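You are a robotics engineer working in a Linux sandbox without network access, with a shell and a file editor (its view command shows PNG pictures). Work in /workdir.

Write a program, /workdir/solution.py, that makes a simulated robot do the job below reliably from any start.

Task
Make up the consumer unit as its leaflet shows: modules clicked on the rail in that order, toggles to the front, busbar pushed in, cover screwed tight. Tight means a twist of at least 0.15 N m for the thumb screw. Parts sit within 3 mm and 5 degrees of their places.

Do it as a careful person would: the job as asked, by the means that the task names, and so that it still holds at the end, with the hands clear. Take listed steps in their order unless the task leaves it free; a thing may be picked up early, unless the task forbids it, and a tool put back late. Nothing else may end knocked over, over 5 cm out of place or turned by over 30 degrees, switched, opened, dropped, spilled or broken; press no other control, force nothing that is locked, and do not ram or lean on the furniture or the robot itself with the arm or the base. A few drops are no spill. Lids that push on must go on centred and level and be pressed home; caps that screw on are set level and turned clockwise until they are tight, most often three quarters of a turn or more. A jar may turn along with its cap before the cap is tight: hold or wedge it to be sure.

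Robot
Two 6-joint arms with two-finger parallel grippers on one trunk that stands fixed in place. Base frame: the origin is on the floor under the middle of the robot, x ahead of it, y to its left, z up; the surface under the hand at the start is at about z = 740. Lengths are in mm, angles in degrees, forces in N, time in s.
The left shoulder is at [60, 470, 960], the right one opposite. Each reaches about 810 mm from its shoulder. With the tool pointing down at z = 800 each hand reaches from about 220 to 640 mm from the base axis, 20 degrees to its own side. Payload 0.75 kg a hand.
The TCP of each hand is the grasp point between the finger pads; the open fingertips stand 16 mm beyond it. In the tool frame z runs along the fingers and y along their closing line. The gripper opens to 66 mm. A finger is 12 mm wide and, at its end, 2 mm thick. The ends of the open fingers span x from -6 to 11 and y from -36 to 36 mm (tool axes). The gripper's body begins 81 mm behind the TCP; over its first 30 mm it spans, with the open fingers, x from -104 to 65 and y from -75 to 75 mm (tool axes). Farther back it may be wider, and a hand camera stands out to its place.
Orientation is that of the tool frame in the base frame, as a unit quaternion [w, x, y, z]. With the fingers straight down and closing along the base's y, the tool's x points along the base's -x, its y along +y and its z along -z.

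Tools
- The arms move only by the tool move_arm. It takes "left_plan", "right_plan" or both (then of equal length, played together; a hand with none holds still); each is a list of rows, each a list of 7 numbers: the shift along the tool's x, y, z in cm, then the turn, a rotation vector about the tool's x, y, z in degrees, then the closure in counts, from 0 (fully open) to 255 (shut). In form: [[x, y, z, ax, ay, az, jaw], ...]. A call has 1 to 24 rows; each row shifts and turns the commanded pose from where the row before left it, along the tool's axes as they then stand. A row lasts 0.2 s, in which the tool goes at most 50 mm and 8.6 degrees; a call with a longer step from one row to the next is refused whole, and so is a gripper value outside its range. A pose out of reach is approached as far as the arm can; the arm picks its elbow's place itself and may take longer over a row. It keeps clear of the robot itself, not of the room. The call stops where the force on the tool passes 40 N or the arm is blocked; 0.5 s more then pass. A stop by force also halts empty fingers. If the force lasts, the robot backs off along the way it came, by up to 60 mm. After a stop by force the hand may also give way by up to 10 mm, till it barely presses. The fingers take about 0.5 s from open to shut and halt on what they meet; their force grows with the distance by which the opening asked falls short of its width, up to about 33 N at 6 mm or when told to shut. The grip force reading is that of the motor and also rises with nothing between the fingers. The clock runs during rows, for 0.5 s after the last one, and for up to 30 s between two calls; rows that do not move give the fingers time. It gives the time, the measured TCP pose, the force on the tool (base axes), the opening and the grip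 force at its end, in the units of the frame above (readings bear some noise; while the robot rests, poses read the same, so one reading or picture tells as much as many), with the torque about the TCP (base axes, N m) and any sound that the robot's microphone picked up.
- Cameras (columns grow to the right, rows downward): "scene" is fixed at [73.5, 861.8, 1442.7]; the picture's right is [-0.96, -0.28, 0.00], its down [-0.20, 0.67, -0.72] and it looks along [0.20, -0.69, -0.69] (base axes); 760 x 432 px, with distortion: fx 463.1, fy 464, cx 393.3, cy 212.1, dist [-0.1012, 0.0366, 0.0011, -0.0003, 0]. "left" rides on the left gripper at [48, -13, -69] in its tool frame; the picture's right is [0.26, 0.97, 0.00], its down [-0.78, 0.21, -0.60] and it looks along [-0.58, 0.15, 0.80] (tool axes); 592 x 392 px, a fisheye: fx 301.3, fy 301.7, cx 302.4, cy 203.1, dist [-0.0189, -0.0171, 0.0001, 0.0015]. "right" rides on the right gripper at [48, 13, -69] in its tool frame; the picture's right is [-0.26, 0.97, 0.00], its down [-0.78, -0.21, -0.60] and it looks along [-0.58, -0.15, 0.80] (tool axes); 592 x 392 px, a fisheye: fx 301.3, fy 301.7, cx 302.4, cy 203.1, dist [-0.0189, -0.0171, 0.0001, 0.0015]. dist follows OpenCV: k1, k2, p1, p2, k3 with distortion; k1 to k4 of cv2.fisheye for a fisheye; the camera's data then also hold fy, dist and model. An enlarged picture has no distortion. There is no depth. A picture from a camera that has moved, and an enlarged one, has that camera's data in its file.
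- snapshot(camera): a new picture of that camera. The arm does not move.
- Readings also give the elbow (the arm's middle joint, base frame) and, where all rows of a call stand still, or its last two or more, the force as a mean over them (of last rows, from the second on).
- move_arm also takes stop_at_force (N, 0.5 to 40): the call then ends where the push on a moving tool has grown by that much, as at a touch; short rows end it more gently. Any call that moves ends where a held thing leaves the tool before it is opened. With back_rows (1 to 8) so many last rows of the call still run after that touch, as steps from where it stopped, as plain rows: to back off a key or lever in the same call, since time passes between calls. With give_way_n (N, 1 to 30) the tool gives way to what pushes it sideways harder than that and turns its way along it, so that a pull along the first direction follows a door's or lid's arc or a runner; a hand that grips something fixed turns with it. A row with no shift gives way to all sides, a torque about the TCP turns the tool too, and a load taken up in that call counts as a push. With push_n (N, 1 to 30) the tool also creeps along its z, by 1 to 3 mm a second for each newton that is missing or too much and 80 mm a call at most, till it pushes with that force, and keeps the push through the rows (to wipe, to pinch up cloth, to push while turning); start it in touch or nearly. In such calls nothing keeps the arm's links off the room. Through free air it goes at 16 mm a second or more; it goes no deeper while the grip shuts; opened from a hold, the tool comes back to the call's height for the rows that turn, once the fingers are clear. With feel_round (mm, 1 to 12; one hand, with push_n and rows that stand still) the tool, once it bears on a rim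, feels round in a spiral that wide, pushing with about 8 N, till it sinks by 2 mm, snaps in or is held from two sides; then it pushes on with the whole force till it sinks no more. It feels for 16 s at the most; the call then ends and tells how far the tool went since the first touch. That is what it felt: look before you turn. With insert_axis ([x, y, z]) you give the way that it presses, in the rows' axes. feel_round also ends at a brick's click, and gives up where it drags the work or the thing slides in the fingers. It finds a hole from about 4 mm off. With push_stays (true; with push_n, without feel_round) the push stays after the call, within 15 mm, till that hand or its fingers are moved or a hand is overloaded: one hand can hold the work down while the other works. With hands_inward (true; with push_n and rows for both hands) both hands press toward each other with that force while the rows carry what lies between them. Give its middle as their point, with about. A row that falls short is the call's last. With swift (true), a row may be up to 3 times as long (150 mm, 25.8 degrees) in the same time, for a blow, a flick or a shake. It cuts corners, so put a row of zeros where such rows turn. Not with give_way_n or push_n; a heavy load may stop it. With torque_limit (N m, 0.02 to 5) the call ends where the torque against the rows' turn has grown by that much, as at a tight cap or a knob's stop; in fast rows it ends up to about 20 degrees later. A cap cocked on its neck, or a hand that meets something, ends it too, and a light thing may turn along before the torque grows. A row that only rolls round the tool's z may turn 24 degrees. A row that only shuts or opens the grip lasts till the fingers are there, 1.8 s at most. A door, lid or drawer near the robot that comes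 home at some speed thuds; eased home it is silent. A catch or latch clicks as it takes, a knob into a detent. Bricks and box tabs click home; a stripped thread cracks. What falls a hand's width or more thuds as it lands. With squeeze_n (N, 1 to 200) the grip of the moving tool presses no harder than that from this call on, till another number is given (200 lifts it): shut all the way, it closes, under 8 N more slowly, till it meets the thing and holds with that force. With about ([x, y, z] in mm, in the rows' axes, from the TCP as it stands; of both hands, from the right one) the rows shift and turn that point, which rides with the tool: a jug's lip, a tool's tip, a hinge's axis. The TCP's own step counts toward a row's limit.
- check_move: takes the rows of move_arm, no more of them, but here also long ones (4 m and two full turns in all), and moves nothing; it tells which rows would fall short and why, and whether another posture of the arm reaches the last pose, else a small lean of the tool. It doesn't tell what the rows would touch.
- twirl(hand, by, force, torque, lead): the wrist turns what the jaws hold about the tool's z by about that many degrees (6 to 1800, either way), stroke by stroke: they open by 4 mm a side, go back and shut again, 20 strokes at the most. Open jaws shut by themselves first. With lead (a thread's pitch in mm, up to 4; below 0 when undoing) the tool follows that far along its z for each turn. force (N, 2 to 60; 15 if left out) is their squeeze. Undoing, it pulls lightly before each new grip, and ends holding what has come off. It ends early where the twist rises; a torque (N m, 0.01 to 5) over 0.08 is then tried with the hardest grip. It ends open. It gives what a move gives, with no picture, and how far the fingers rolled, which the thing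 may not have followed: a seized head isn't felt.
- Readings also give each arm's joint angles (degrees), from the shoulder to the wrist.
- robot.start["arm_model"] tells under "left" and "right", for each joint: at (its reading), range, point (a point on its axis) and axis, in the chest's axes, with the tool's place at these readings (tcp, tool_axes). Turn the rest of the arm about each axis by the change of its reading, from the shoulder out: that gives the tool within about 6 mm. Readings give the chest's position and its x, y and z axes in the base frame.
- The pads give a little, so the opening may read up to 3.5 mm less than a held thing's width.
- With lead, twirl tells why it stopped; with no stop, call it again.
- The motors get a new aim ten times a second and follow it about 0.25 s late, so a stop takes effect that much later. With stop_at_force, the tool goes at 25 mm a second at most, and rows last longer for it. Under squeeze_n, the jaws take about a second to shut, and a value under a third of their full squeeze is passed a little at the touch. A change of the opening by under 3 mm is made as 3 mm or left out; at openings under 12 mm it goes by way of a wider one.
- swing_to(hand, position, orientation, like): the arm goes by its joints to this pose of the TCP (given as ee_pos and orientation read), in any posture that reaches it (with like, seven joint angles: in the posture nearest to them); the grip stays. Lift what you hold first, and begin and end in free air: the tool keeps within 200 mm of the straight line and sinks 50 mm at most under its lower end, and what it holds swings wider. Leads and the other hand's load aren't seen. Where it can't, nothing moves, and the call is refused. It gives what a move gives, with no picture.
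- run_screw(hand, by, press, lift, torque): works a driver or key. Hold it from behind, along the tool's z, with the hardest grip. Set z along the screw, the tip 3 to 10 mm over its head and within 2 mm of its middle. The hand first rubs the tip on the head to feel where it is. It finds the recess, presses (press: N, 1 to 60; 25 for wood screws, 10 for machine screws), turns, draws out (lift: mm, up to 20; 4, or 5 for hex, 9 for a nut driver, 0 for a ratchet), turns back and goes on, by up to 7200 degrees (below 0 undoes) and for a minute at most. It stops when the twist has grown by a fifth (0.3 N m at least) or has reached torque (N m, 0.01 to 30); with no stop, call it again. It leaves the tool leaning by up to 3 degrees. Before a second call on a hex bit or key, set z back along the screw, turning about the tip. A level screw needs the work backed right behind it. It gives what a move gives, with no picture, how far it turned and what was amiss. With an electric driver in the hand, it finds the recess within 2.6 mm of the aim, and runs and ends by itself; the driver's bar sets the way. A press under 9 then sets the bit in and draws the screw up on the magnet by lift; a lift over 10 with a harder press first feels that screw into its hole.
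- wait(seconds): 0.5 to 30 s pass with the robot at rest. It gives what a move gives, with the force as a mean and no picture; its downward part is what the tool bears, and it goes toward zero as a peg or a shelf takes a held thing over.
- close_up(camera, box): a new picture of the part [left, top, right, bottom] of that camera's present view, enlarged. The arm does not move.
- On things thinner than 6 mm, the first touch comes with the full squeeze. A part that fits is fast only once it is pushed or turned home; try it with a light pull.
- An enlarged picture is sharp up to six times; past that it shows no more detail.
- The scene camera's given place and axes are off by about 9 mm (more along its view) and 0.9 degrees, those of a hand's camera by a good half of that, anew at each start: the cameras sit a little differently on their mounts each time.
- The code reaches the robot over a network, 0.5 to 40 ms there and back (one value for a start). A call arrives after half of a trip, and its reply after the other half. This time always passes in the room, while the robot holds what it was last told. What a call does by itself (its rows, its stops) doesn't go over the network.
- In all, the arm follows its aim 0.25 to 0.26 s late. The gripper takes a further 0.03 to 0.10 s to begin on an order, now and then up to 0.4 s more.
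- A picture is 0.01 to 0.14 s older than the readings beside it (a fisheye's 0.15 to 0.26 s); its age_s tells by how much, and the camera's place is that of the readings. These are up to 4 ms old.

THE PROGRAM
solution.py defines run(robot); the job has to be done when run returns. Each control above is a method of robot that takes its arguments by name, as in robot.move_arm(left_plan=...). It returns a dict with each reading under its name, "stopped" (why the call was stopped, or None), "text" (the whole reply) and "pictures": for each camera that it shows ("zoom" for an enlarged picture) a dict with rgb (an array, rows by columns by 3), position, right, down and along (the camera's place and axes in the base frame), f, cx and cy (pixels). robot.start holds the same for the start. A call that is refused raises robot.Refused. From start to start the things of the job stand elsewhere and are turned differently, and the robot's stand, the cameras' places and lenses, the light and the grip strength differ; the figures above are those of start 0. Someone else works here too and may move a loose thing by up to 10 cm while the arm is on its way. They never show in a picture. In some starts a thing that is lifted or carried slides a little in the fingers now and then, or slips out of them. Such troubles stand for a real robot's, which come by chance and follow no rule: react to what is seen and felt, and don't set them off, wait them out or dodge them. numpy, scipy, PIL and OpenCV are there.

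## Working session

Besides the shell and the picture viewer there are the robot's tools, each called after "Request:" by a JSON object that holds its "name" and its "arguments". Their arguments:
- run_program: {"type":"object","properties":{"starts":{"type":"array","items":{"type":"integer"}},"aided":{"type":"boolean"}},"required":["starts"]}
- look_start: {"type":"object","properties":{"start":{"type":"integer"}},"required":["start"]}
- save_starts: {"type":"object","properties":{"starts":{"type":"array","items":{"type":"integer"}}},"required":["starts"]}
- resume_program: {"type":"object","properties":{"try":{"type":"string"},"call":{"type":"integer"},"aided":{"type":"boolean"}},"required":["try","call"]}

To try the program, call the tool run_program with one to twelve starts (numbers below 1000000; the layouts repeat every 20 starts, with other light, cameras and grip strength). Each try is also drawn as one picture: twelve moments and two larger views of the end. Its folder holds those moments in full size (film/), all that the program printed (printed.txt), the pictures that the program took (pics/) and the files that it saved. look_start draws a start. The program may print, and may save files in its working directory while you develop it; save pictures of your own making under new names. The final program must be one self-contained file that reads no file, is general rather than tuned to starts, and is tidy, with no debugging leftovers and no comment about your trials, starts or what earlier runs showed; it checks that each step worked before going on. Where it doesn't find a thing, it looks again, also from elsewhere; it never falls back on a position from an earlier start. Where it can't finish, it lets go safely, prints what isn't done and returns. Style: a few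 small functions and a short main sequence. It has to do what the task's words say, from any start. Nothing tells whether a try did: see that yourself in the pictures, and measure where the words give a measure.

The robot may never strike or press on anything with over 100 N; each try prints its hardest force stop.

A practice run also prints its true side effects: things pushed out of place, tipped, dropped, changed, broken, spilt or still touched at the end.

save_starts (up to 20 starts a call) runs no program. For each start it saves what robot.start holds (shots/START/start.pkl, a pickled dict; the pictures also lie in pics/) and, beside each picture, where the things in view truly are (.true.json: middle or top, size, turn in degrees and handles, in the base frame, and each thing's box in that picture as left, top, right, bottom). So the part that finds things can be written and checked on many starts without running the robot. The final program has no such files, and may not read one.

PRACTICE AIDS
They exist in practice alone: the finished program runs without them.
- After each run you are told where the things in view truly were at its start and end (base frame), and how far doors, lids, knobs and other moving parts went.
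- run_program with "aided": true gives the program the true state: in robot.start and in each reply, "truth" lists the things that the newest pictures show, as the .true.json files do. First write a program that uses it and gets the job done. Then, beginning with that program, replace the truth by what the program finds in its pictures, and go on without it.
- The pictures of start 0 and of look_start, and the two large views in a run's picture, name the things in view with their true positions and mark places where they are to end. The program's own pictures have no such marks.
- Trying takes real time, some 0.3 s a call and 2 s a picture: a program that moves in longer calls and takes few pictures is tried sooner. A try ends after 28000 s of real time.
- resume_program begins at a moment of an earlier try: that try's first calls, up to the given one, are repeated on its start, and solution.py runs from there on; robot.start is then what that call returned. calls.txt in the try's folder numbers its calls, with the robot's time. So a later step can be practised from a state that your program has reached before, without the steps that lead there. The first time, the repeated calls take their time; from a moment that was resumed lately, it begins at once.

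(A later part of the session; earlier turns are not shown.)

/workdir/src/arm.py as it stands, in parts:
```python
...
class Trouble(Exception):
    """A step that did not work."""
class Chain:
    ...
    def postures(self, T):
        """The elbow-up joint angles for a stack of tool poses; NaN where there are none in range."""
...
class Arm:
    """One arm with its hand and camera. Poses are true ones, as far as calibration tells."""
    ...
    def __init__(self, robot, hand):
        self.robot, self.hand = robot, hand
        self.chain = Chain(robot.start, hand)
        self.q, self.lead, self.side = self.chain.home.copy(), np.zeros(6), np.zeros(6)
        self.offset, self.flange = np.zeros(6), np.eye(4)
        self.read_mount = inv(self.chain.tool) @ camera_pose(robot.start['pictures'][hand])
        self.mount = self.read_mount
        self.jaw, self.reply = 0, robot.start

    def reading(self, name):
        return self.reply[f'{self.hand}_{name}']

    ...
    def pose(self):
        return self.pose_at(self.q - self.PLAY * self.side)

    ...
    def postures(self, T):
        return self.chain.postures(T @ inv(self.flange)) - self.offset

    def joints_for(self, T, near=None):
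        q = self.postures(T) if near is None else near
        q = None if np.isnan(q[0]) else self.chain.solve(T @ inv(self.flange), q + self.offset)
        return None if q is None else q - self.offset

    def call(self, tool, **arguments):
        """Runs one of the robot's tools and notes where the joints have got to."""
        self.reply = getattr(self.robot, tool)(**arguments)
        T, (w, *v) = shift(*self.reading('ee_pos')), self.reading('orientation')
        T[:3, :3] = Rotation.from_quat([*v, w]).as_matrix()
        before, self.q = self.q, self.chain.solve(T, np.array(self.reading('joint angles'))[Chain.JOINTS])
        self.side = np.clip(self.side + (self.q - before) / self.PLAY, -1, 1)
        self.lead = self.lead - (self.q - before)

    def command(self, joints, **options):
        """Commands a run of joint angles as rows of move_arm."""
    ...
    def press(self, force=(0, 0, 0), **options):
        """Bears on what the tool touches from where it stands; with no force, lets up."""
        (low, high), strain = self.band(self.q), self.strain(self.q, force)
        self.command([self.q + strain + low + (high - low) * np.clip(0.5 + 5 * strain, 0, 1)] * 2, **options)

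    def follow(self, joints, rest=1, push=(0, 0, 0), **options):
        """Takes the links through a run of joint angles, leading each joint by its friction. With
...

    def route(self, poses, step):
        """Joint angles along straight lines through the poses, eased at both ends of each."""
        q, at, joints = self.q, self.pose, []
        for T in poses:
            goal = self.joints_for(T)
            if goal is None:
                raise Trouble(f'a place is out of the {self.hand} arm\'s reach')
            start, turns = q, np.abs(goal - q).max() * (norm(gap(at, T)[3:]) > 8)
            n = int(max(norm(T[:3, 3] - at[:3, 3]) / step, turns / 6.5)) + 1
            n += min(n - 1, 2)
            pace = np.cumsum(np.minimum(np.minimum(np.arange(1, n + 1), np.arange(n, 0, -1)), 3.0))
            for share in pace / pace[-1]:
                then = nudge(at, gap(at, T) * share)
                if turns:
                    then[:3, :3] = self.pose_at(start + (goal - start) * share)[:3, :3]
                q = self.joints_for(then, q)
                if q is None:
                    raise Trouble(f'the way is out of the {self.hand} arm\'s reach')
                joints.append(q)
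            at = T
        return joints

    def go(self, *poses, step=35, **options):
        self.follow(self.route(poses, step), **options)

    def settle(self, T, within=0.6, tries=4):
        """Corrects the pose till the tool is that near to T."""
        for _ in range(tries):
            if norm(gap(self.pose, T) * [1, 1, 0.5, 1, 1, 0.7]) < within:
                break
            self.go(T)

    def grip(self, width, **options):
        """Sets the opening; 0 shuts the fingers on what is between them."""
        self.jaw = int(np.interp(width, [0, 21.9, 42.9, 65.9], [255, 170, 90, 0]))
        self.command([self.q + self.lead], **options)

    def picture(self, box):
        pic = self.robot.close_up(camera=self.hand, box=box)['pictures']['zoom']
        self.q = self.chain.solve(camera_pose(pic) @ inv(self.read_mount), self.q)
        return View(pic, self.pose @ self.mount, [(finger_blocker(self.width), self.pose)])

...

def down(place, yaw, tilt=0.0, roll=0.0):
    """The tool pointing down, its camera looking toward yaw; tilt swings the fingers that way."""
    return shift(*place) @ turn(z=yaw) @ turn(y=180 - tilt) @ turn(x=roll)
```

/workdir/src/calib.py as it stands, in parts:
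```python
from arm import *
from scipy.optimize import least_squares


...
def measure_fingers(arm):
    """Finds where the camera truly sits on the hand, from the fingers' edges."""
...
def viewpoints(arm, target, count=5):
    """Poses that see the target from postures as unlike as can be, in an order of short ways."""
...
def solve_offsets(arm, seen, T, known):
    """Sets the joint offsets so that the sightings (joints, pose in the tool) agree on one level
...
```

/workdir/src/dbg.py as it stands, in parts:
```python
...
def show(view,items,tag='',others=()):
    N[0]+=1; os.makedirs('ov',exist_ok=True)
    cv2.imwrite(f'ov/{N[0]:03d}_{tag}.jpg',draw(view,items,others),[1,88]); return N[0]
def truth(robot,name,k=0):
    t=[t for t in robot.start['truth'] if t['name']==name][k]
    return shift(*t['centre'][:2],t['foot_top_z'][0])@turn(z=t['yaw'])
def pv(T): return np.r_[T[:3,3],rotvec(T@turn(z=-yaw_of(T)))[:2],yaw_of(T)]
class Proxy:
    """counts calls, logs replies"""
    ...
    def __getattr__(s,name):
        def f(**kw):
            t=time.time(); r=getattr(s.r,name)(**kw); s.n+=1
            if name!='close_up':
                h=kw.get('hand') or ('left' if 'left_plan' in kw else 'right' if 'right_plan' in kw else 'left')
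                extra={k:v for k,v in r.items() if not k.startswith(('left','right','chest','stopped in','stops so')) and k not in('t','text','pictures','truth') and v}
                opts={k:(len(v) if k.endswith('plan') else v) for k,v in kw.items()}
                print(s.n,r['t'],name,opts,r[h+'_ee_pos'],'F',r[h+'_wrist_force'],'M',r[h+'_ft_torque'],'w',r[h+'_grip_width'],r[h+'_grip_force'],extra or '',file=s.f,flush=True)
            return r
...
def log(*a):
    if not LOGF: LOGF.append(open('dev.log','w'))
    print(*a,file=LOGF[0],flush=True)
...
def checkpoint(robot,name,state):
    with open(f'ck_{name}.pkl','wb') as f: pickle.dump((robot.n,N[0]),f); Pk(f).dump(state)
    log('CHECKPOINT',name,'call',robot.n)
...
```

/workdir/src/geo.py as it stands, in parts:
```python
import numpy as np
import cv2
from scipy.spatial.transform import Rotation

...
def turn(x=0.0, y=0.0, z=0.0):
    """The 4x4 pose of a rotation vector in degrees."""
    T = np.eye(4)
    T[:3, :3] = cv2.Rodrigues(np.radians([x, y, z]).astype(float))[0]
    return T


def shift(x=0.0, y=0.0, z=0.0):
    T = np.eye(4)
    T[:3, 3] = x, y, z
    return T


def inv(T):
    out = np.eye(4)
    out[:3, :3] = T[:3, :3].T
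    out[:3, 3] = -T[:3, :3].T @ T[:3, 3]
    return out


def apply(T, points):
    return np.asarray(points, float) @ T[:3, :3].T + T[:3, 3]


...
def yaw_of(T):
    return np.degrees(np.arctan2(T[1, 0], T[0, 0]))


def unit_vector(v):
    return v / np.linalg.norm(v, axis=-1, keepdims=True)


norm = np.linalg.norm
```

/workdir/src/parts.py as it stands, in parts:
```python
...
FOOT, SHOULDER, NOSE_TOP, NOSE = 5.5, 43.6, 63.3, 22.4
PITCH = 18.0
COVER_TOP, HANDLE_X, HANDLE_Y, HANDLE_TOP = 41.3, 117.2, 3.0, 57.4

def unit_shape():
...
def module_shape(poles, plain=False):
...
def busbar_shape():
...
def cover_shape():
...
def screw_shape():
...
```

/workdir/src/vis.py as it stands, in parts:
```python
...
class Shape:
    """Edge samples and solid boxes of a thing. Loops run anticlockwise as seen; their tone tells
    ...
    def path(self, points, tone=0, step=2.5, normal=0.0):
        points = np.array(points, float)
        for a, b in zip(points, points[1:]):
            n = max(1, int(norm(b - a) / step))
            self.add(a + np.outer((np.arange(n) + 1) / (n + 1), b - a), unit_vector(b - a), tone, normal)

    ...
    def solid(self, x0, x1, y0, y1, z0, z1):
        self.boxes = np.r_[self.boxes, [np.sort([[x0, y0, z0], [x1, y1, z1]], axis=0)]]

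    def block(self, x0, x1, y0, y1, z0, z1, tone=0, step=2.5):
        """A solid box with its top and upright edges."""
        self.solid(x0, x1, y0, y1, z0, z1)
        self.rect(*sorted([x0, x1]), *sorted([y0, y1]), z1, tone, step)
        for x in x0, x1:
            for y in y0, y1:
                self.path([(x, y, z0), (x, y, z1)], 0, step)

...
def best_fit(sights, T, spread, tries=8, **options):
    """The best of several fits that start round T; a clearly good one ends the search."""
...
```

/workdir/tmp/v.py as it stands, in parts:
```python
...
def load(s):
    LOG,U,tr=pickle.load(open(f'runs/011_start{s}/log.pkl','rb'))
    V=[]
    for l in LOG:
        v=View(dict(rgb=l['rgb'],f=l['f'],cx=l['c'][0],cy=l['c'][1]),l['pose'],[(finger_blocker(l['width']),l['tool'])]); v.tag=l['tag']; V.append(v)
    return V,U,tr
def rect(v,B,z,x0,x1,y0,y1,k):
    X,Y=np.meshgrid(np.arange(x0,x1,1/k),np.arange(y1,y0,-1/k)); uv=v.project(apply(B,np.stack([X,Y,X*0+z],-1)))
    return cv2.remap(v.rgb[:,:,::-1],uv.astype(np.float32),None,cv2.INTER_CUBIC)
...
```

View /workdir/tmp/a.png

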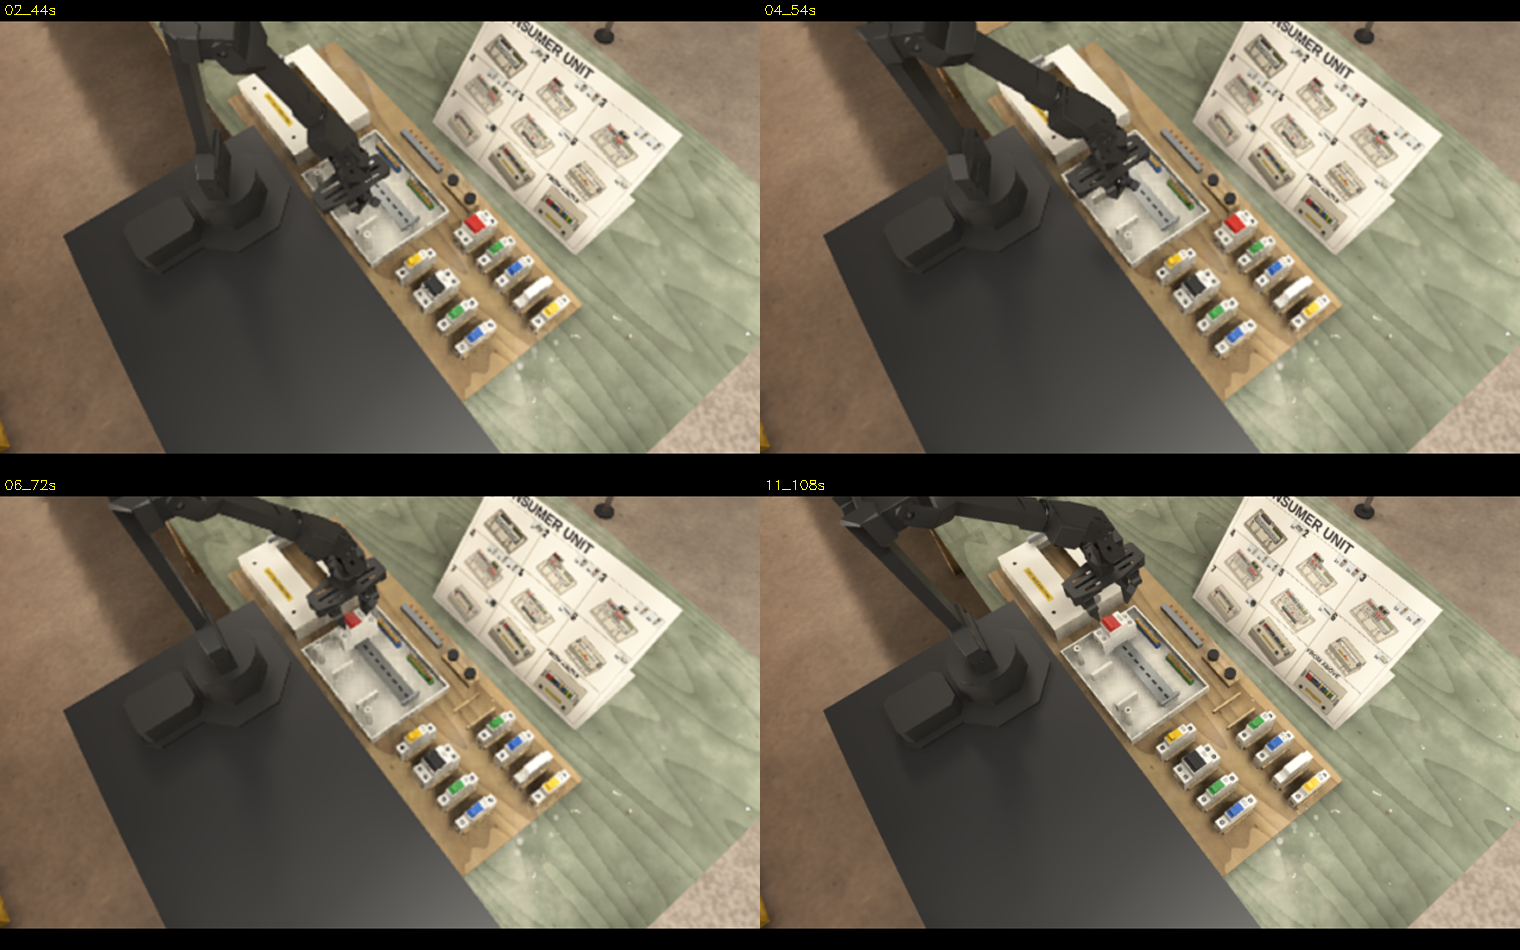

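```bash
cd /workdir && python3 - <<'E'
s=open('src/geo.py').read()
s=s.replace('''    return np.asarray(points, float) @ T[:3, :3].T + T[:3, 3]
''','''    """The points as moved by a pose, or by each of a stack of poses."""
    moved = np.asarray(points, float) @ np.swapaxes(T[..., :3, :3], -1, -2)
    return moved + (T[:3, 3] if T.ndim == 2 else T[..., None, :3, 3])
''')
s=s.replace("import numpy as np\nimport cv2\n","from collections import namedtuple\nfrom itertools import product\n\nimport cv2\nimport numpy as np\nfrom scipy.optimize import least_squares\n")
s=s.replace('''def unit_vector''','''def box_corners(low, high):
    return np.array(list(product(*zip(low, high))), float)


def unit_vector''')
s+='''

def down(place, yaw, tilt=0.0, roll=0.0):
    """The tool pointing down, its camera looking toward yaw; tilt swings the fingers that way."""
    return shift(*place) @ turn(z=yaw) @ turn(y=180 - tilt) @ turn(x=roll)
'''
open('src/geo.py','w').write(s)
s=open('src/arm.py').read()
s=s[:s.index("\n\ndef down(")]
s=s.replace('''    def route(self, poses, step):
        """Joint angles along straight lines through the poses, eased at both ends of each."""''','''    def raised(self, T, floor):
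        """T, lifted if need be so that the hand and its load are above the floor."""
        points = hand_points(66) if self.load is None else np.r_[hand_points(66), apply(self.grasp, self.load.corners)]
        return shift(z=max(0, floor - apply(T, points)[:, 2].min())) @ T

    def route(self, poses, step, floor):
        """Joint angles along straight lines through the poses, eased at both ends of each. All
        but the first and the last line keep above the floor."""''')
s=s.replace("        for T in poses:\n            goal","        for i, T in enumerate(poses):\n            goal")
s=s.replace("                q = self.joints_for(then, q)\n","                q = self.joints_for(self.raised(then, floor) if 0 < i < len(poses) - 1 else then, q)\n")
s=s.replace('''    def go(self, *poses, step=35, **options):
        self.follow(self.route(poses, step), **options)
''','''    def go(self, *poses, step=35, floor=0, **options):
        self.follow(self.route(poses, step, floor), **options)

    def travel(self, T, floor):
        """Goes up, across above the floor, and down to T."""
        self.go(self.raised(self.pose, floor), self.raised(T, floor), T, floor=floor)
''')
s=s.replace('''    def grip(self, width, **options):
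        """Sets the opening; 0 shuts the fingers on what is between them."""
        self.jaw = int(np.interp(width, [0, 21.9, 42.9, 65.9], [255, 170, 90, 0]))
        self.command([self.q + self.lead], **options)
''','''    def grip(self, width, at_once=True):
        """Sets the opening, now or with the next move; 0 shuts the fingers on what is between them."""
        self.jaw = int(np.interp(width, [0, 21.9, 42.9, 65.9], [255, 170, 90, 0]))
        if at_once:
            self.command([self.q + self.lead])
''')
s=s.replace("        self.jaw, self.reply = 0, robot.start\n","        self.jaw, self.reply, self.sounds = 0, robot.start, ''\n        self.load, self.grasp = None, None       # the thing held, and its pose in the tool's frame\n")
s=s.replace("        T, (w, *v) = shift","        self.sounds += self.reply.get('heard') or ''\n        T, (w, *v) = shift")
open('src/arm.py','w').write(s)
s=open('src/calib.py').read().replace("from scipy.optimize import least_squares\n","")
open('src/calib.py','w').write(s)
s=open('src/parts.py').read()
s+='''

def hand_points(width):
    """Points on the hull of the fingers, camera, gripper body and wrist, in the tool's frame."""
    up = np.array([0, 5, 12, 25, 40, 60])
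    fingers = [np.c_[x, a * (width / 2 + y), 16.4 - up]
               for a in (-1, 1) for x in (-2.5 - 0.36 * up, 7.5 + 0.2 * up) for y in (0 * up, 2 + 0.45 * up)]
    body = list(product(np.linspace(-104, 65, 7), np.linspace(-75, 75, 6), [-81]))
    return np.vstack([*fingers, body, box_corners((30, -30, -55), (65, 30, -80)),
                      box_corners((-104, -75, -111), (65, 75, -130)), box_corners((-50, -50, -180), (50, 50, -240))])


def board_shape():
    """The kit's board, with its top at z = 0, its two racks and its block for the screws."""
    s = Shape()
    s.rect(-420, 420, -150, 150, 0, 0, 8)
    s.solid(-420, 420, -150, 150, -BOARD_HEIGHT, 0)
    s.solid(163, 412, 40, 110, 0, 14)
    s.solid(163, 367, -95, -25, 0, 14)
    s.block(60, 143, 100, 130, 0, 14)
    return s


Grasp = namedtuple('Grasp', 'pose span opening cost final')


def grasps(tip, along, lean, span, opening, cost=0.0, final=False):
    """The two grasps, one for each side of the camera, that have the fingertips at tip and the
    fingers' flats along a bearing, with the hand leaning that way."""
    return [Grasp(shift(*tip) @ turn(z=along) @ turn(y=lean) @ down((0, 0, 0), yaw) @ shift(-2.5, 0, -16.4),
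                  span, opening, cost, final) for yaw in (180, 0)]


class Thing:
    """A part with the ways to grip it, the poses in which it lies on a plane, and its last known pose."""

    def __init__(self, name, shape, grasps=(), rests=(np.eye(4),)):
        self.name, self.shape, self.grasps, self.rests, self.pose = name, shape, grasps, rests, None
        self.corners = box_corners(shape.P.min(0), shape.P.max(0))


def module(name):
    poles = 2 if name in ('red', 'black') else 1
    w, ways = poles * PITCH / 2 - 0.3, []
    for lean, z, cost in (0, 46.8, 0), (22, 49, 1), (42, 50.5, 1.5), (55, 51, 2), (68, 52, 2), (90, 57.5, 5), (112, 59.5, 8):
        for side in {-np.sign(lean), np.sign(lean)}:
            x = side * (max(w - 12, -2) if lean > 80 else -2)
            ways += grasps((x, 0, z), 0, side * lean, 2 * NOSE, 62, cost)
    ways[0] = ways[0]._replace(final=True)
    for lean in 0, -22, 22, -45, 45:
        ways += grasps((0, 0, 40), 90, lean, 2 * w, 2 * w + 15, 3 + abs(lean) / 20)
    rests = [np.eye(4), shift(z=w) @ turn(y=90), shift(z=w) @ turn(y=-90)]
    return Thing(name, module_shape(poles, name == 'blank'), ways, rests)


def busbar():
    ways = [g for lean in (0, -20, 20, -38, 38) for x in (-9, 9)
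            for g in grasps((x, 0, 6), 0, lean, 13.5, 42, abs(lean) / 5, abs(lean) < 30)]
    return Thing('busbar', busbar_shape(), ways)


def cover():
    ways = [grasps((side * HANDLE_X, HANDLE_Y, COVER_TOP + 2.5), side * 90, 0, 10, 30, 0, True) for side in (-1, 1)]
    return Thing('cover', cover_shape(), sum(ways, []))


def screw():
    ways = [g for lean in (0, 15, 30, 45, 60, 90) for along in range(0, 360, 30)
            for g in grasps((-lean / 25 * np.cos(np.radians(along)), -lean / 25 * np.sin(np.radians(along)), 18 + lean / 25),
                            along, lean, 22.6, 40, lean / 10, lean < 50)]
    return Thing('screw', screw_shape(), ways)
'''
s=s.replace("PITCH = 18.0\n","PITCH, SEAT_Z, BOARD_HEIGHT = 18.0, 14.0, 9.0\n")
open('src/parts.py','w').write(s)
E
cat > src/plan.py <<'E'
from calib import *


# ---------------------------------------------------------------- planning grasps and regrasps

class Relief:
    """The heights of all that stands on the bench, widened by a margin."""
    CELL, ORIGIN = 2.0, np.array([0, -800])

    def __init__(self, board, things):
        self.level = board.pose[2, 3]
        xy = np.stack(np.meshgrid(np.arange(450), np.arange(900)), -1) * self.CELL + self.ORIGIN
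        behind = (xy - board.pose[:2, 3]) @ board.pose[:2, 1] - 185
        self.heights = np.float32(self.level - BOARD_HEIGHT + 1.4 * behind.clip(0))      # the table and the leaflet
        self.heights[xy[..., 0] < 172] = self.level + 90                                # the robot's stand
        for thing in board, *things:
            for low, high in thing.shape.boxes:
                P, mask = apply(thing.pose, box_corners(low, high)), np.zeros(self.heights.shape, np.uint8)
                cv2.fillConvexPoly(mask, cv2.convexHull(np.int32(np.round((P[:, :2] - self.ORIGIN) / self.CELL))), 1)
                np.maximum(self.heights, P[:, 2].max(), out=self.heights, where=mask > 0)
        self.heights = cv2.dilate(self.heights, np.ones((3, 3)))
        self.wide = cv2.dilate(self.heights, np.ones((7, 7)))

    def under(self, P, wide=False):
        ij = np.int32((P[..., :2] - self.ORIGIN) / self.CELL + 0.5).clip(0, np.array(self.heights.shape[::-1]) - 1)
        return (self.wide if wide else self.heights)[ij[..., 1], ij[..., 0]]


def backed_off(T, floor):
    """Tool poses drawn back along the fingers till their tips are above the floor."""
    T, fall = T.copy(), np.maximum(-T[..., 2, 2], 0.6)
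    T[..., :3, 3] -= T[..., :3, 2] * np.maximum((floor - T[..., 2, 3]) / fall + 16.4, 30)[..., None]
    return T


def grasp_costs(arm, thing, G, opening, poses, relief):
    """How awkward the grasp G is with the thing at each of the poses; infinite where it can't be made."""
    T, cost = poses @ G, np.full(len(poses), np.inf)
    which = np.flatnonzero(T[:, 2, 2] < -0.5)
    lifted = T[which]
    lifted[:, 2, 3] += relief.level + CARRY - apply(poses[which], thing.corners)[..., 2].min(1)
    q = np.array([arm.postures(P) for P in (T[which], lifted, backed_off(T[which], relief.level + HOVER))])
    q, which = q[:, np.isfinite(q).all((0, 2))], which[np.isfinite(q).all((0, 2))]
    P = apply(T[which], hand_points(opening))
    need = np.interp(hand_points(opening)[:, 2], [-81, 0], [10, 1.5])
    strain = np.maximum.reduce([36 - q[..., 2], 25 - q[..., 4], np.abs(q[..., 3]) - 70, np.abs(q[..., 5]) - 155, 0 * q[..., 0]])
    cramp = (P[..., 2] - relief.under(P, wide=True) < need).any(1)
    cost[which] = np.where((P[..., 2] - relief.under(P) < need).any(1), np.inf, strain.max(0) / 5 + 1.5 * cramp)
    return cost


def free_places(thing, board, relief):
    """Poses in which the thing can be put down on the board, and how cramped each is."""
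    grid = np.array([board.pose @ shift(x, y) for x in range(-400, 401, 20) for y in range(-133, 140, 10)])
    grid = grid[np.abs(relief.under(grid[:, :3, 3]) - relief.level) < 1]
    places, costs = [], []
    for i, rest in enumerate(thing.rests):
        low, high = apply(rest, thing.corners).min(0), apply(rest, thing.corners).max(0)
        middle, half = (low + high) / 2 * [1, 1, 0], (high - low) / 2 + 3
        foot = np.array(list(product(*(np.linspace(-h, h, int(h / 6) + 2) for h in half[:2]), [0])))
        for yaw in range(0, 360, 30):
            P = apply(grid @ turn(z=yaw), foot)
            flat = (np.abs(relief.under(P) - relief.level) < 1).all(1)
            places.append(grid[flat] @ turn(z=yaw) @ shift(*-middle) @ rest)
            costs.append(1.5 * (relief.under(P[flat], wide=True) > relief.level + 1).any(1) + 2 * (i > 0))
    return np.concatenate(places), np.concatenate(costs)


def plan_grasp(arms, thing, goals, board, relief):
    """The best next grasp toward having the thing in the first arm's hand, fit for one of the goals.
    Gives the arm, the grasp and, unless that is the last one, places to put it down with their costs."""
    ways = list(product(arms, thing.grasps))

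    def costs(poses):
        return np.array([grasp_costs(arm, thing, g.pose, g.opening, poses, relief) + g.cost for arm, g in ways])

    here = costs(thing.pose[None])[:, 0]
    last = np.array([0 if arm is arms[0] and g.final and np.isfinite(arm.postures(goals @ g.pose)).any() else np.inf
                     for arm, g in ways])
    if (here + last).min() < REGRASP:
        return *ways[np.argmin(here + last)], None
    places, cramp = free_places(thing, board, relief)
    there, rest = costs(places), last
    for _ in range(3):
        worth = (there + rest[:, None]).min(0) + cramp + REGRASP
        rest = np.minimum(last, (there + worth).min(1, initial=np.inf))
    best = np.argmin(here + rest)
    if np.isinf(here[best] + rest[best]):
        raise Trouble(f'no way to grip the {thing.name} part was found')
    return *ways[best], None if last[best] == rest[best] else (places, worth)


CARRY, HOVER, REGRASP = 102, 90, 10         # heights over the board for loads and fingertips; the cost of a regrasp
E
cat > tmp/p.py <<'E'
import sys,glob,json; sys.path.insert(0,'/workdir/src')
from dbg import *
from plan import *
class Rb: pass
def tpose(t):
    T=shift(*t['centre'][:2],t['foot_top_z'][0])@turn(z=t['yaw'])
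    return T
ORDER='red black blue yellow blue green yellow green blank'.split(); XS=[-81,-45,-18,0,18,36,54,72,90]
for s in map(int,sys.argv[1:]):
    rb=Rb(); rb.start=pickle.load(open(f'shots/{s}/start.pkl','rb')); arms=[Arm(rb,'left'),Arm(rb,'right')]
    TR={}
    for f in glob.glob(f'shots/{s}/pics/*.true.json'):
        d=json.load(open(f)); d=d if isinstance(d,list) else d.get('things',d)
        for t in d: TR[(t['name'],tuple(np.round(t['centre'])))]=t
    K=[]
    for t in TR.values():
        w=t['name'].split()
        if w[-1]=='board': board=Thing('board',board_shape()); board.pose=shift(z=9)@tpose(t); continue
        if w[-1]=='leaflet': continue
        th=Thing('unit',unit_shape()) if w[-1]=='unit' else busbar() if w[-1]=='busbar' else cover() if w[-1]=='cover' else screw() if w[-1]=='screw' else module(w[0])
        th.pose=tpose(t)
        if t['tilt']: print(t); th.pose=shift(*t['centre'][:2],749)@turn(z=t['yaw'])@(th.rests[1]@shift(0,0,-36) if w[-1]!='screw' else shift(z=11)@turn(y=90)@shift(z=-14))
        K.append(th)
    U=[k for k in K if k.name=='unit'][0]; done=[]
    for name,goal in [(n,shift(x,15,14)) for n,x in zip(ORDER,XS)]+[('busbar',shift(18,-50,30)),('cover',shift(0,0,21.6)),('screw',shift(-85,-72,60)),('screw',shift(85,-72,60))]:
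        c=[k for k in K if k.name==name and k not in done]
        if not c: print('  missing',name); continue
        th=min(c,key=lambda k:norm(k.pose[:2,3]-[60,470])); out=[]
        for i in range(5):
            t0=time.time(); rel=Relief(board,[k for k in K if k is not th])
            try: arm,g,pl=plan_grasp(arms,th,(U.pose@goal)[None],board,rel)
            except Trouble as e: out.append('FAIL'); break
            T=th.pose@g.pose; out.append('%s tilt%d span%d %.1fs'%(arm.hand[0],np.degrees(np.arccos(-T[2,2].clip(-1,1))),g.span,time.time()-t0))
            if pl is None: break
            c=grasp_costs(arm,th,g.pose,g.opening,pl[0],rel)+pl[1]; th.pose=pl[0][np.argmin(c)]; b=inv(board.pose)@th.pose
            out.append('-> (%d,%d y%d z%.0f) c%.1f'%(*b[:2,3],yaw_of(b),b[2,2],c.min()))
        th.pose=U.pose@goal; done.append(th); print(s,name,*out)
E
python3 tmp/p.py 15 16 9
```

```text
15 red l tilt0 span44 0.1s
15 black l tilt0 span44 0.1s
15 blue l tilt0 span44 0.1s
15 yellow l tilt0 span44 0.1s
15 blue l tilt0 span44 0.1s
15 green l tilt0 span44 0.1s
15 yellow r tilt0 span44 0.3s -> (400,-33 y0 z1) c10.0 l tilt0 span44 0.1s
15 green l tilt0 span44 0.1s
15 blank l tilt0 span44 0.1s
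15 busbar l tilt0 span13 0.1s
15 cover l tilt0 span10 0.1s
15 screw l tilt0 span22 0.3s
15 screw l tilt0 span22 0.2s
16 red l tilt22 span44 0.2s -> (-160,117 y90 z1) c10.0 l tilt0 span44 0.1s
16 black l tilt22 span44 0.2s -> (-160,107 y90 z1) c10.0 l tilt0 span44 0.1s
16 blue r tilt0 span44 0.3s -> (179,-122 y90 z1) c10.0 l tilt0 span44 0.1s
16 yellow l tilt0 span44 0.1s
16 blue r tilt0 span44 0.3s -> (179,-122 y90 z1) c10.0 l tilt0 span44 0.1s
16 green r tilt0 span44 0.3s -> (179,-122 y90 z1) c10.0 l tilt0 span44 0.1s
16 yellow r tilt0 span44 0.3s -> (179,-122 y90 z1) c10.0 l tilt0 span44 0.1s
16 green r tilt0 span44 0.3s -> (179,-122 y90 z1) c10.0 l tilt0 span44 0.1s
16 blank r tilt0 span44 0.3s -> (179,-122 y90 z1) c10.0 l tilt0 span44 0.1s
16 busbar l tilt0 span13 0.1s
16 cover l tilt0 span10 0.1s
16 screw l tilt0 span22 0.3s
16 screw l tilt15 span22 0.2s
{'name': 'red main switch', 'centre': [569.0, -60.0, 766.0], 'size': [35.0, 82.0, 73.0], 'yaw': -2.0, 'tilt': 75, 'foot_top_z': [740.0, 793.0], 'box': [77, 143, 120, 170]}
9 red FAIL
9 black l tilt21 span44 0.2s -> (-240,107 y-90 z1) c10.0 l tilt0 span44 0.1s
9 blue r tilt0 span44 0.3s -> (220,-133 y90 z1) c10.0 l tilt0 span44 0.1s
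9 yellow l tilt0 span44 0.1s
9 blue r tilt21 span44 0.3s -> (260,-133 y90 z1) c10.0 l tilt0 span44 0.1s
9 green l tilt0 span44 0.1s
9 yellow r tilt0 span44 0.3s -> (220,-133 y90 z1) c10.0 l tilt0 span44 0.1s
9 green l tilt21 span44 0.3s -> (-339,117 y59 z1) c10.0 l tilt0 span44 0.1s
9 blank r tilt0 span44 0.3s -> (220,-133 y90 z1) c10.0 l tilt0 span44 0.1s
9 busbar l tilt0 span13 0.1s
9 cover l tilt0 span10 0.1s
9 screw l tilt0 span22 0.3s
9 screw l tilt0 span22 0.2s
```

```bash
cd /workdir && cat > src/bench.py <<'E'
from plan import *
import dbg  # dev


# ---------------------------------------------------------------- what is known of the bench

class Bench:
    """The two arms and the things found so far."""
    PARKED = {'left': down((280, 520, 1050), 0), 'right': down((280, -380, 1050), 0)}

    def __init__(self, robot):
        self.arms = self.left, self.right = Arm(robot, 'left'), Arm(robot, 'right')
        self.board, self.unit = Thing('board', board_shape()), Thing('unit', unit_shape())
        self.loose, self.fitted = [], []        # fitted: (thing, its pose in the unit)
        self.working = None

    @property
    def level(self):
        return self.board.pose[2, 3]

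    def things(self, but=None):
        for thing, seat in self.fitted:
            thing.pose = self.unit.pose @ seat
        for arm in self.arms:
            if arm.load:
                arm.load.pose = arm.pose @ arm.grasp
        return [t for t in (self.unit, *self.loose, *(t for t, _ in self.fitted)) if t is not but and t.pose is not None]

    def blockers(self, but):
        return [(t.shape, t.pose) for t in self.things(but)]

    def relief(self, but):
        return Relief(self.board, self.things(but))

    def use(self, arm):
        """Gets the other arm out of this one's way."""
        other = self.right if arm is self.left else self.left
        if self.working is not arm:
            other.travel(self.PARKED[other.hand], 880)
        self.working = arm

    def refind(self, view, thing, spread, least):
        """Corrects a thing's pose by a picture; tells whether it was there."""
        T, score = best_fit([(view, thing.shape)], thing.pose, spread, others=self.blockers(thing), axes=self.board.pose[:3, :3])
        dbg.log('  refind', thing.name, '%.2f' % score, gap(thing.pose, T), dbg.show(view, [(thing.shape, T)], thing.name, self.blockers(thing)))  # dev
        if score > least:
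            thing.pose = T
        return score > least

    def check_load(self, arm, view, spread=(3, 0.7, 3, 1, 3, 1)):
        """Finds how the load sits in the fingers."""
        thing, T = arm.load, arm.pose @ arm.grasp
        T, score = best_fit([(view, thing.shape)], T, spread, others=self.blockers(thing), axes=arm.pose[:3, :3])
        dbg.log('  held', thing.name, '%.2f' % score, gap(arm.grasp, inv(arm.pose) @ T), 'w', arm.width, dbg.show(view, [(thing.shape, T)], 'held', self.blockers(thing)))  # dev
        arm.grasp = inv(arm.pose) @ T
E
cat > src/job.py <<'E'
from bench import *


# ---------------------------------------------------------------- handling

WIDE = [110, 0, 490, 330]       # the part of a hand camera's view that shows the load and what is under it


class Seat:
    """A place for an arm's load, fixed to the unit or the board. Offsets are in the base's axes."""

    def __init__(self, bench, arm, base, place):
        self.bench, self.arm, self.base, self.place = bench, arm, base, place

    def tool(self, x=0.0, y=0.0, z=0.0):
        return self.base.pose @ shift(x, y, z) @ self.place @ inv(self.arm.grasp)

    def off(self):
        return gap(self.place, inv(self.base.pose) @ self.arm.pose @ self.arm.grasp)

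    def look(self, spread=3):
        """Finds the load and the unit in one picture."""
        view = self.arm.picture(WIDE)
        self.bench.check_load(self.arm, view, (1.5, 0.5, 1.5, 1, 1.5, 1))
        if not self.bench.refind(view, self.base, (spread, spread, 1.5, 0.3, 0.3, spread / 3), 0.6):
            raise Trouble('the unit is not where it was')
        dbg.log(' off', self.off())  # dev
        return self.off()

    def lower(self, hunt=((0, 0),), slack=2.0, force=2.0):
        """Lets the load down lightly; where it catches, tries the next of the hunt's offsets."""
        for x, y in hunt:
            before = np.inf
            while self.off()[2] < before - 2:
                before = self.off()[2]
                self.arm.go(self.tool(x, y, max(before - 7, -0.5)), step=2.5, push=(0, 0, -force))
                dbg.log(' lower', (x, y), self.off(), self.arm.reading('wrist_force'))  # dev
                if self.off()[2] < slack:
                    return
        raise Trouble(f'the {self.arm.load.name} part would not go down into its place')


def take(bench, arm, thing, grasp):
    """Looks at the thing afresh, grips it, lifts it and sees how it sits in the fingers."""
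    bench.use(arm)
    arm.grip(grasp.opening, at_once=False)
    arm.travel(backed_off(thing.pose @ grasp.pose, bench.level + HOVER), bench.level + HOVER + 10)
    if not bench.refind(arm.look(apply(thing.pose, thing.corners)), thing, (6, 6, 1.5, 0.4, 0.4, 3), 0.3):
        raise Trouble(f'the {thing.name} part is not where it was')
    T = thing.pose @ grasp.pose
    arm.go(T @ shift(z=-24), step=20)
    arm.go(T, step=8)
    dbg.log('  at', gap(T, arm.pose))  # dev
    arm.settle(T, 1.5, 2)
    dbg.log('  settled', gap(T, arm.pose))  # dev
    arm.grip(0)
    if not -3.5 < arm.width - grasp.span < 2:
        raise Trouble(f'the fingers missed the {thing.name} part')
    arm.load, arm.grasp = thing, inv(arm.pose) @ thing.pose
    arm.go(arm.raised(T, bench.level + CARRY), step=20)
    bench.check_load(arm, arm.look(apply(arm.pose @ arm.grasp, thing.corners)))
    dbg.log('  grip vs plan', gap(grasp.pose, inv(arm.grasp)))  # dev


def let_go(bench, arm, opening):
    """Lets up, opens the fingers and draws them back."""
    arm.press()
    arm.load.pose, arm.load = arm.pose @ arm.grasp, None
    arm.grip(opening)
    arm.go(backed_off(arm.pose, bench.level + HOVER), step=20)


def put_down(bench, arm, opening, places, costs):
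    """Sets the load down at the best of the places that its present grasp allows."""
    thing = arm.load
    costs = costs + grasp_costs(arm, thing, inv(arm.grasp), opening, places, bench.relief(thing))
    if np.isinf(costs.min(initial=np.inf)):
        raise Trouble(f'there is no room to put the {thing.name} part down')
    seat = Seat(bench, arm, bench.board, inv(bench.board.pose) @ places[np.argmin(costs)])
    dbg.log(' put down', dbg.pv(seat.place), costs.min())  # dev
    arm.travel(seat.tool(z=10), bench.level + CARRY)
    seat.lower(slack=3)
    let_go(bench, arm, opening)


def fetch(bench, thing, seats):
    """Gets a thing into the left hand, gripped so that it can go to one of the seats in the unit."""
    for _ in range(5):
        arm, grasp, onward = plan_grasp(bench.arms, thing, bench.unit.pose @ seats, bench.board, bench.relief(thing))
        dbg.log('TAKE', thing.name, arm.hand, dbg.pv(thing.pose), 'tool z', (thing.pose @ grasp.pose)[:3, 2], grasp[1:], 't', arm.reply['t'])  # dev
        take(bench, arm, thing, grasp)
        if onward is None:
            return grasp
        put_down(bench, arm, grasp.opening, *onward)
    raise Trouble(f'the {thing.name} part could not be brought into the left hand')


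def fix(bench, thing, place):
    bench.loose.remove(thing)
    bench.fitted.append((thing, place))


# ---------------------------------------------------------------- the steps

def click_on(bench, thing, x):
    """Clicks a module on the rail."""
    arm, place = bench.left, shift(x, RAIL_Y, SEAT_Z)
    grasp = fetch(bench, thing, place[None])
    seat = Seat(bench, arm, bench.unit, place)
    arm.travel(seat.tool(5, 0, 88), bench.level + CARRY)
    seat.look(6)
    arm.go(seat.tool(4, 0, 26), step=20)
    seat.look()
    arm.go(seat.tool(0, 0, 22), seat.tool(0, 0, 12), step=4)
    seat.look()
    seat.lower([(0, 0), (0, -1.5), (0, 1.5), (-1, -3), (-1, 3), (-2, 0)], slack=2.5)
    for _ in range(3):
        if abs(seat.look()[0]) < 0.7:
            break
        arm.go(seat.tool(0, seat.off()[1], 0), step=1, push=(0, 0, -1))
    arm.sounds = ''
    for force in range(8, 29, 4):
        arm.press((0, 0, -force))
        dbg.log(' press', force, seat.off(), arm.reading('wrist_force'), arm.sounds)  # dev
        if 'snap' in arm.sounds:
            break
    else:
        raise Trouble(f'the {thing.name} module did not click')
    arm.press()
    off = seat.look()
    let_go(bench, arm, grasp.opening)
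    fix(bench, thing, shift(off[0]) @ place)
E
cat > src/exp.py <<'E'
from dbg import *
from job import *
ORDER='red black blue yellow blue green yellow green blank'.split(); XS=[-81,-45,-18,0,18,36,54,72,90]
def calibrate(a,U,known):
    S=Thing('unit',unit_shape()); seen=[]
    for k,T in enumerate(viewpoints(a,U[:3,3])):
        a.go(T,rest=1); v=a.look(apply(U,S.corners),25 if k<2 else 12)
        G,sc=best_fit([(v,S.shape)],U,(12,12,8,2,2,3),tries=40)
        log(a.hand,k,a.q.round(0),'score %.2f'%sc,gap(U,G))
        if sc>.75:
            seen.append((a.q-a.PLAY*a.side,inv(a.pose)@G)); U2,m=solve_offsets(a,seen,U,known)
            if not known: U=U2
    log(a.hand,'offsets',a.offset,'flange',gap(np.eye(4),a.flange),'worst %.1f'%m,'unit',pv(U))
    return U
def setup(robot,right=True):
    b=Bench(robot); L,R=b.arms
    U0=truth(robot,'consumer unit')
    b.use(L); log(measure_fingers(L))
    U=calibrate(L,U0,False); C=U@inv(U0); b.unit.pose=U; n={}
    b.board.pose=C@shift(z=9)@truth(robot,'consumer unit kit board')
    if right: b.use(R); log(measure_fingers(R)); calibrate(R,U,True)
    for t in robot.start['truth']:
        k=n[t['name']]=n.get(t['name'],-1)+1; w=t['name'].split()
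        if t['tilt'] or w[-1] in('unit','board','leaflet'): continue
        th=busbar() if w[-1]=='busbar' else cover() if w[-1]=='cover' else screw() if w[-1]=='screw' else module(w[0])
        th.pose=C@truth(robot,t['name'],k); b.loose.append(th)
    return b
def nearest(b,name): return min([t for t in b.loose if t.name==name],key=lambda k:norm(k.pose[:2,3]-[60,470]))
E
cat > solution.py <<'E'
import sys; sys.path.insert(0,'/workdir/src')
from exp import *
def run(robot):
    robot=Proxy(robot); b=setup(robot); checkpoint(robot,'cal',b)
    for i,(n,x) in enumerate(zip(ORDER,XS)):
        click_on(b,nearest(b,n),x); checkpoint(robot,f'm{i}',b)
E
```

```text
(no output)
```

Request:
{"name": "run_program", "arguments": {"starts": [15,19], "aided": true}}

```text
start 15: the program crashed; ended at 113 s after 70 calls; force stops 1, the hardest at 40 N; side effects: ways trip is still touched; picture: runs/016_start15/film.png
truly, at the start (base frame, mm): consumer unit middle [300.0, 360.0, 779.0], turned -90.0 degrees; comb busbar middle [450.0, 391.0, 756.0], turned -90.0 degrees; unit cover middle [308.0, 645.0, 778.0], turned -90.0 degrees; red main switch middle [406.0, 171.0, 785.0], turned -90.0 degrees; black trip switch middle [272.0, 120.0, 785.0], turned -90.0 degrees; blue breaker middle [407.0, 61.0, 785.0], turned -90.0 degrees; yellow breaker middle [408.0, -34.0, 785.0], turned -90.0 degrees; blue breaker middle [272.0, 10.0, 785.0], turned -90.0 degrees; green breaker middle [407.0, 111.0, 785.0], turned -90.0 degrees; yellow breaker middle [271.0, 180.0, 785.0], turned -90.0 degrees; green breaker middle [272.0, 60.0, 785.0], turned -90.0 degrees; blank module middle [407.0, 11.0, 781.0], turned -90.0 degrees; thumb screw middle [445.0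, 286.0, 765.0], turned -90.0 degrees; thumb screw middle [446.0, 233.0, 765.0], turned -90.0 degrees; consumer unit kit board middle [330.0, 360.0, 751.0], turned -90.0 degrees; consumer unit leaflet middle [625.0, 239.0, 873.0], turned -86.0 degrees
truly, at the end (base frame, mm): consumer unit middle [300.0, 360.0, 779.0], turned -90.0 degrees; comb busbar middle [450.0, 391.0, 756.0], turned -90.0 degrees; unit cover middle [308.0, 645.0, 778.0], turned -90.0 degrees; red main switch middle [314.0, 441.0, 799.0], turned -89.0 degrees; black trip switch middle [315.0, 405.0, 815.0], turned -90.0 degrees; blue breaker middle [407.0, 61.0, 785.0], turned -90.0 degrees; yellow breaker middle [408.0, -34.0, 785.0], turned -90.0 degrees; blue breaker middle [272.0, 10.0, 785.0], turned -90.0 degrees; green breaker middle [407.0, 111.0, 785.0], turned -90.0 degrees; yellow breaker middle [271.0, 180.0, 785.0], turned -90.0 degrees; green breaker middle [272.0, 60.0, 785.0], turned -90.0 degrees; blank module middle [407.0, 11.0, 781.0], turned -90.0 degrees; thumb screw middle [445.0, 286.0, 765.0], turned -90.0 degrees; thumb screw middle [446.0, 233.0, 765.0], turned -90.0 degrees; consumer unit kit board middle [330.0, 360.0, 751.0], turned -90.0 degrees; consumer unit leaflet middle [625.0, 239.0, 873.0], turned -86.0 degrees
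Traceback (most recent call last):
  File "solution.py", line 6, in run
    click_on(b,nearest(b,n),x); checkpoint(robot,f'm{i}',b)
    ~~~~~~~~^^^^^^^^^^^^^^^^^^
  File "/workdir/src/job.py", line 116, in click_on
    seat.lower([(0, 0), (0, -1.5), (0, 1.5), (-1, -3), (-1, 3), (-2, 0)], slack=2.5)
    ~~~~~~~~~~^^^^^^^^^^^^^^^^^^^^^^^^^^^^^^^^^^^^^^^^^^^^^^^^^^^^^^^^^^^^^^^^^^^^^^
  File "/workdir/src/job.py", line 36, in lower
    self.arm.go(self.tool(x, y, max(before - 7, -0.5)), step=2.5, push=(0, 0, -force))
    ~~~~~~~~~~~^^^^^^^^^^^^^^^^^^^^^^^^^^^^^^^^^^^^^^^^^^^^^^^^^^^^^^^^^^^^^^^^^^^^^^^
  File "/workdir/src/arm.py", line 191, in go
    self.follow(self.route(poses, step, floor), **options)
    ~~~~~~~~~~~^^^^^^^^^^^^^^^^^^^^^^^^^^^^^^^^^^^^^^^^^^^
  File "/workdir/src/arm.py", line 158, in follow
    self.command(commands, **options)
    ~~~~~~~~~~~~^^^^^^^^^^^^^^^^^^^^^
  File "/workdir/src/arm.py", line 130, in command
    raise Trouble(f'the {self.hand} arm was stopped: {self.reply["stopped"]}')
arm.Trouble: the left arm was stopped: stopped in row 5 (left hand): the force on the tool passed its limit at 40 N (the readings are from after the stop); the commanded pose is now the measured one

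start 19: the program crashed; ended at 0 s after 0 calls; force stops 0; side effects: none; picture: runs/016_start19/film.png
truly, at the start (base frame, mm): consumer unit middle [292.0, 330.0, 779.0], turned -90.0 degrees; comb busbar middle [442.0, 360.0, 756.0], turned -90.0 degrees; unit cover middle [301.0, 615.0, 778.0], turned -90.0 degrees; red main switch middle [398.0, 140.0, 785.0], turned -90.0 degrees; black trip switch middle [263.0, 90.0, 785.0], turned -90.0 degrees; blue breaker middle [399.0, 30.0, 785.0], turned -90.0 degrees; yellow breaker middle [399.0, -65.0, 785.0], turned -90.0 degrees; blue breaker middle [264.0, -20.0, 785.0], turned -90.0 degrees; green breaker middle [398.0, 80.0, 785.0], turned -90.0 degrees; yellow breaker middle [263.0, 150.0, 785.0], turned -90.0 degrees; green breaker middle [264.0, 30.0, 785.0], turned -90.0 degrees; blank module middle [399.0, -20.0, 781.0], turned -90.0 degrees; thumb screw middle [438.0, 255.0, 765.0], turned -90.0 degrees; thumb screw middle [438.0, 202.0, 765.0], turned -90.0 degrees; consumer unit kit board middle [322.0, 330.0, 751.0], turned -90.0 degrees; consumer unit leaflet middle [650.0, 337.0, 873.0], turned -99.0 degrees
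truly, at the end (base frame, mm): consumer unit middle [292.0, 330.0, 779.0], turned -90.0 degrees; comb busbar middle [442.0, 360.0, 756.0], turned -90.0 degrees; unit cover middle [301.0, 615.0, 778.0], turned -90.0 degrees; red main switch middle [398.0, 140.0, 785.0], turned -90.0 degrees; black trip switch middle [263.0, 90.0, 785.0], turned -90.0 degrees; blue breaker middle [399.0, 30.0, 785.0], turned -90.0 degrees; yellow breaker middle [399.0, -65.0, 785.0], turned -90.0 degrees; blue breaker middle [264.0, -20.0, 785.0], turned -90.0 degrees; green breaker middle [398.0, 80.0, 785.0], turned -90.0 degrees; yellow breaker middle [263.0, 150.0, 785.0], turned -90.0 degrees; green breaker middle [264.0, 30.0, 785.0], turned -90.0 degrees; blank module middle [399.0, -20.0, 781.0], turned -90.0 degrees; thumb screw middle [438.0, 255.0, 765.0], turned -90.0 degrees; thumb screw middle [438.0, 202.0, 765.0], turned -90.0 degrees; consumer unit kit board middle [322.0, 330.0, 751.0], turned -90.0 degrees; consumer unit leaflet middle [650.0, 337.0, 873.0], turned -99.0 degrees
Traceback (most recent call last):
  File "solution.py", line 4, in run
    robot=Proxy(robot); b=setup(robot); checkpoint(robot,'cal',b)
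                          ~~~~~^^^^^^^
  File "/workdir/src/exp.py", line 18, in setup
    b.use(L); log(measure_fingers(L))
    ~~~~~^^^
  File "/workdir/src/bench.py", line 39, in use
    other.travel(self.PARKED[other.hand], 880)
    ~~~~~~~~~~~~^^^^^^^^^^^^^^^^^^^^^^^^^^^^^^
  File "/workdir/src/arm.py", line 195, in travel
    self.go(self.raised(self.pose, floor), self.raised(T, floor), T, floor=floor)
    ~~~~~~~^^^^^^^^^^^^^^^^^^^^^^^^^^^^^^^^^^^^^^^^^^^^^^^^^^^^^^^^^^^^^^^^^^^^^^
  File "/workdir/src/arm.py", line 191, in go
    self.follow(self.route(poses, step, floor), **options)
                ~~~~~~~~~~^^^^^^^^^^^^^^^^^^^^
  File "/workdir/src/arm.py", line 174, in route
    raise Trouble(f'a place is out of the {self.hand} arm\'s reach')
arm.Trouble: a place is out of the right arm's reach
```

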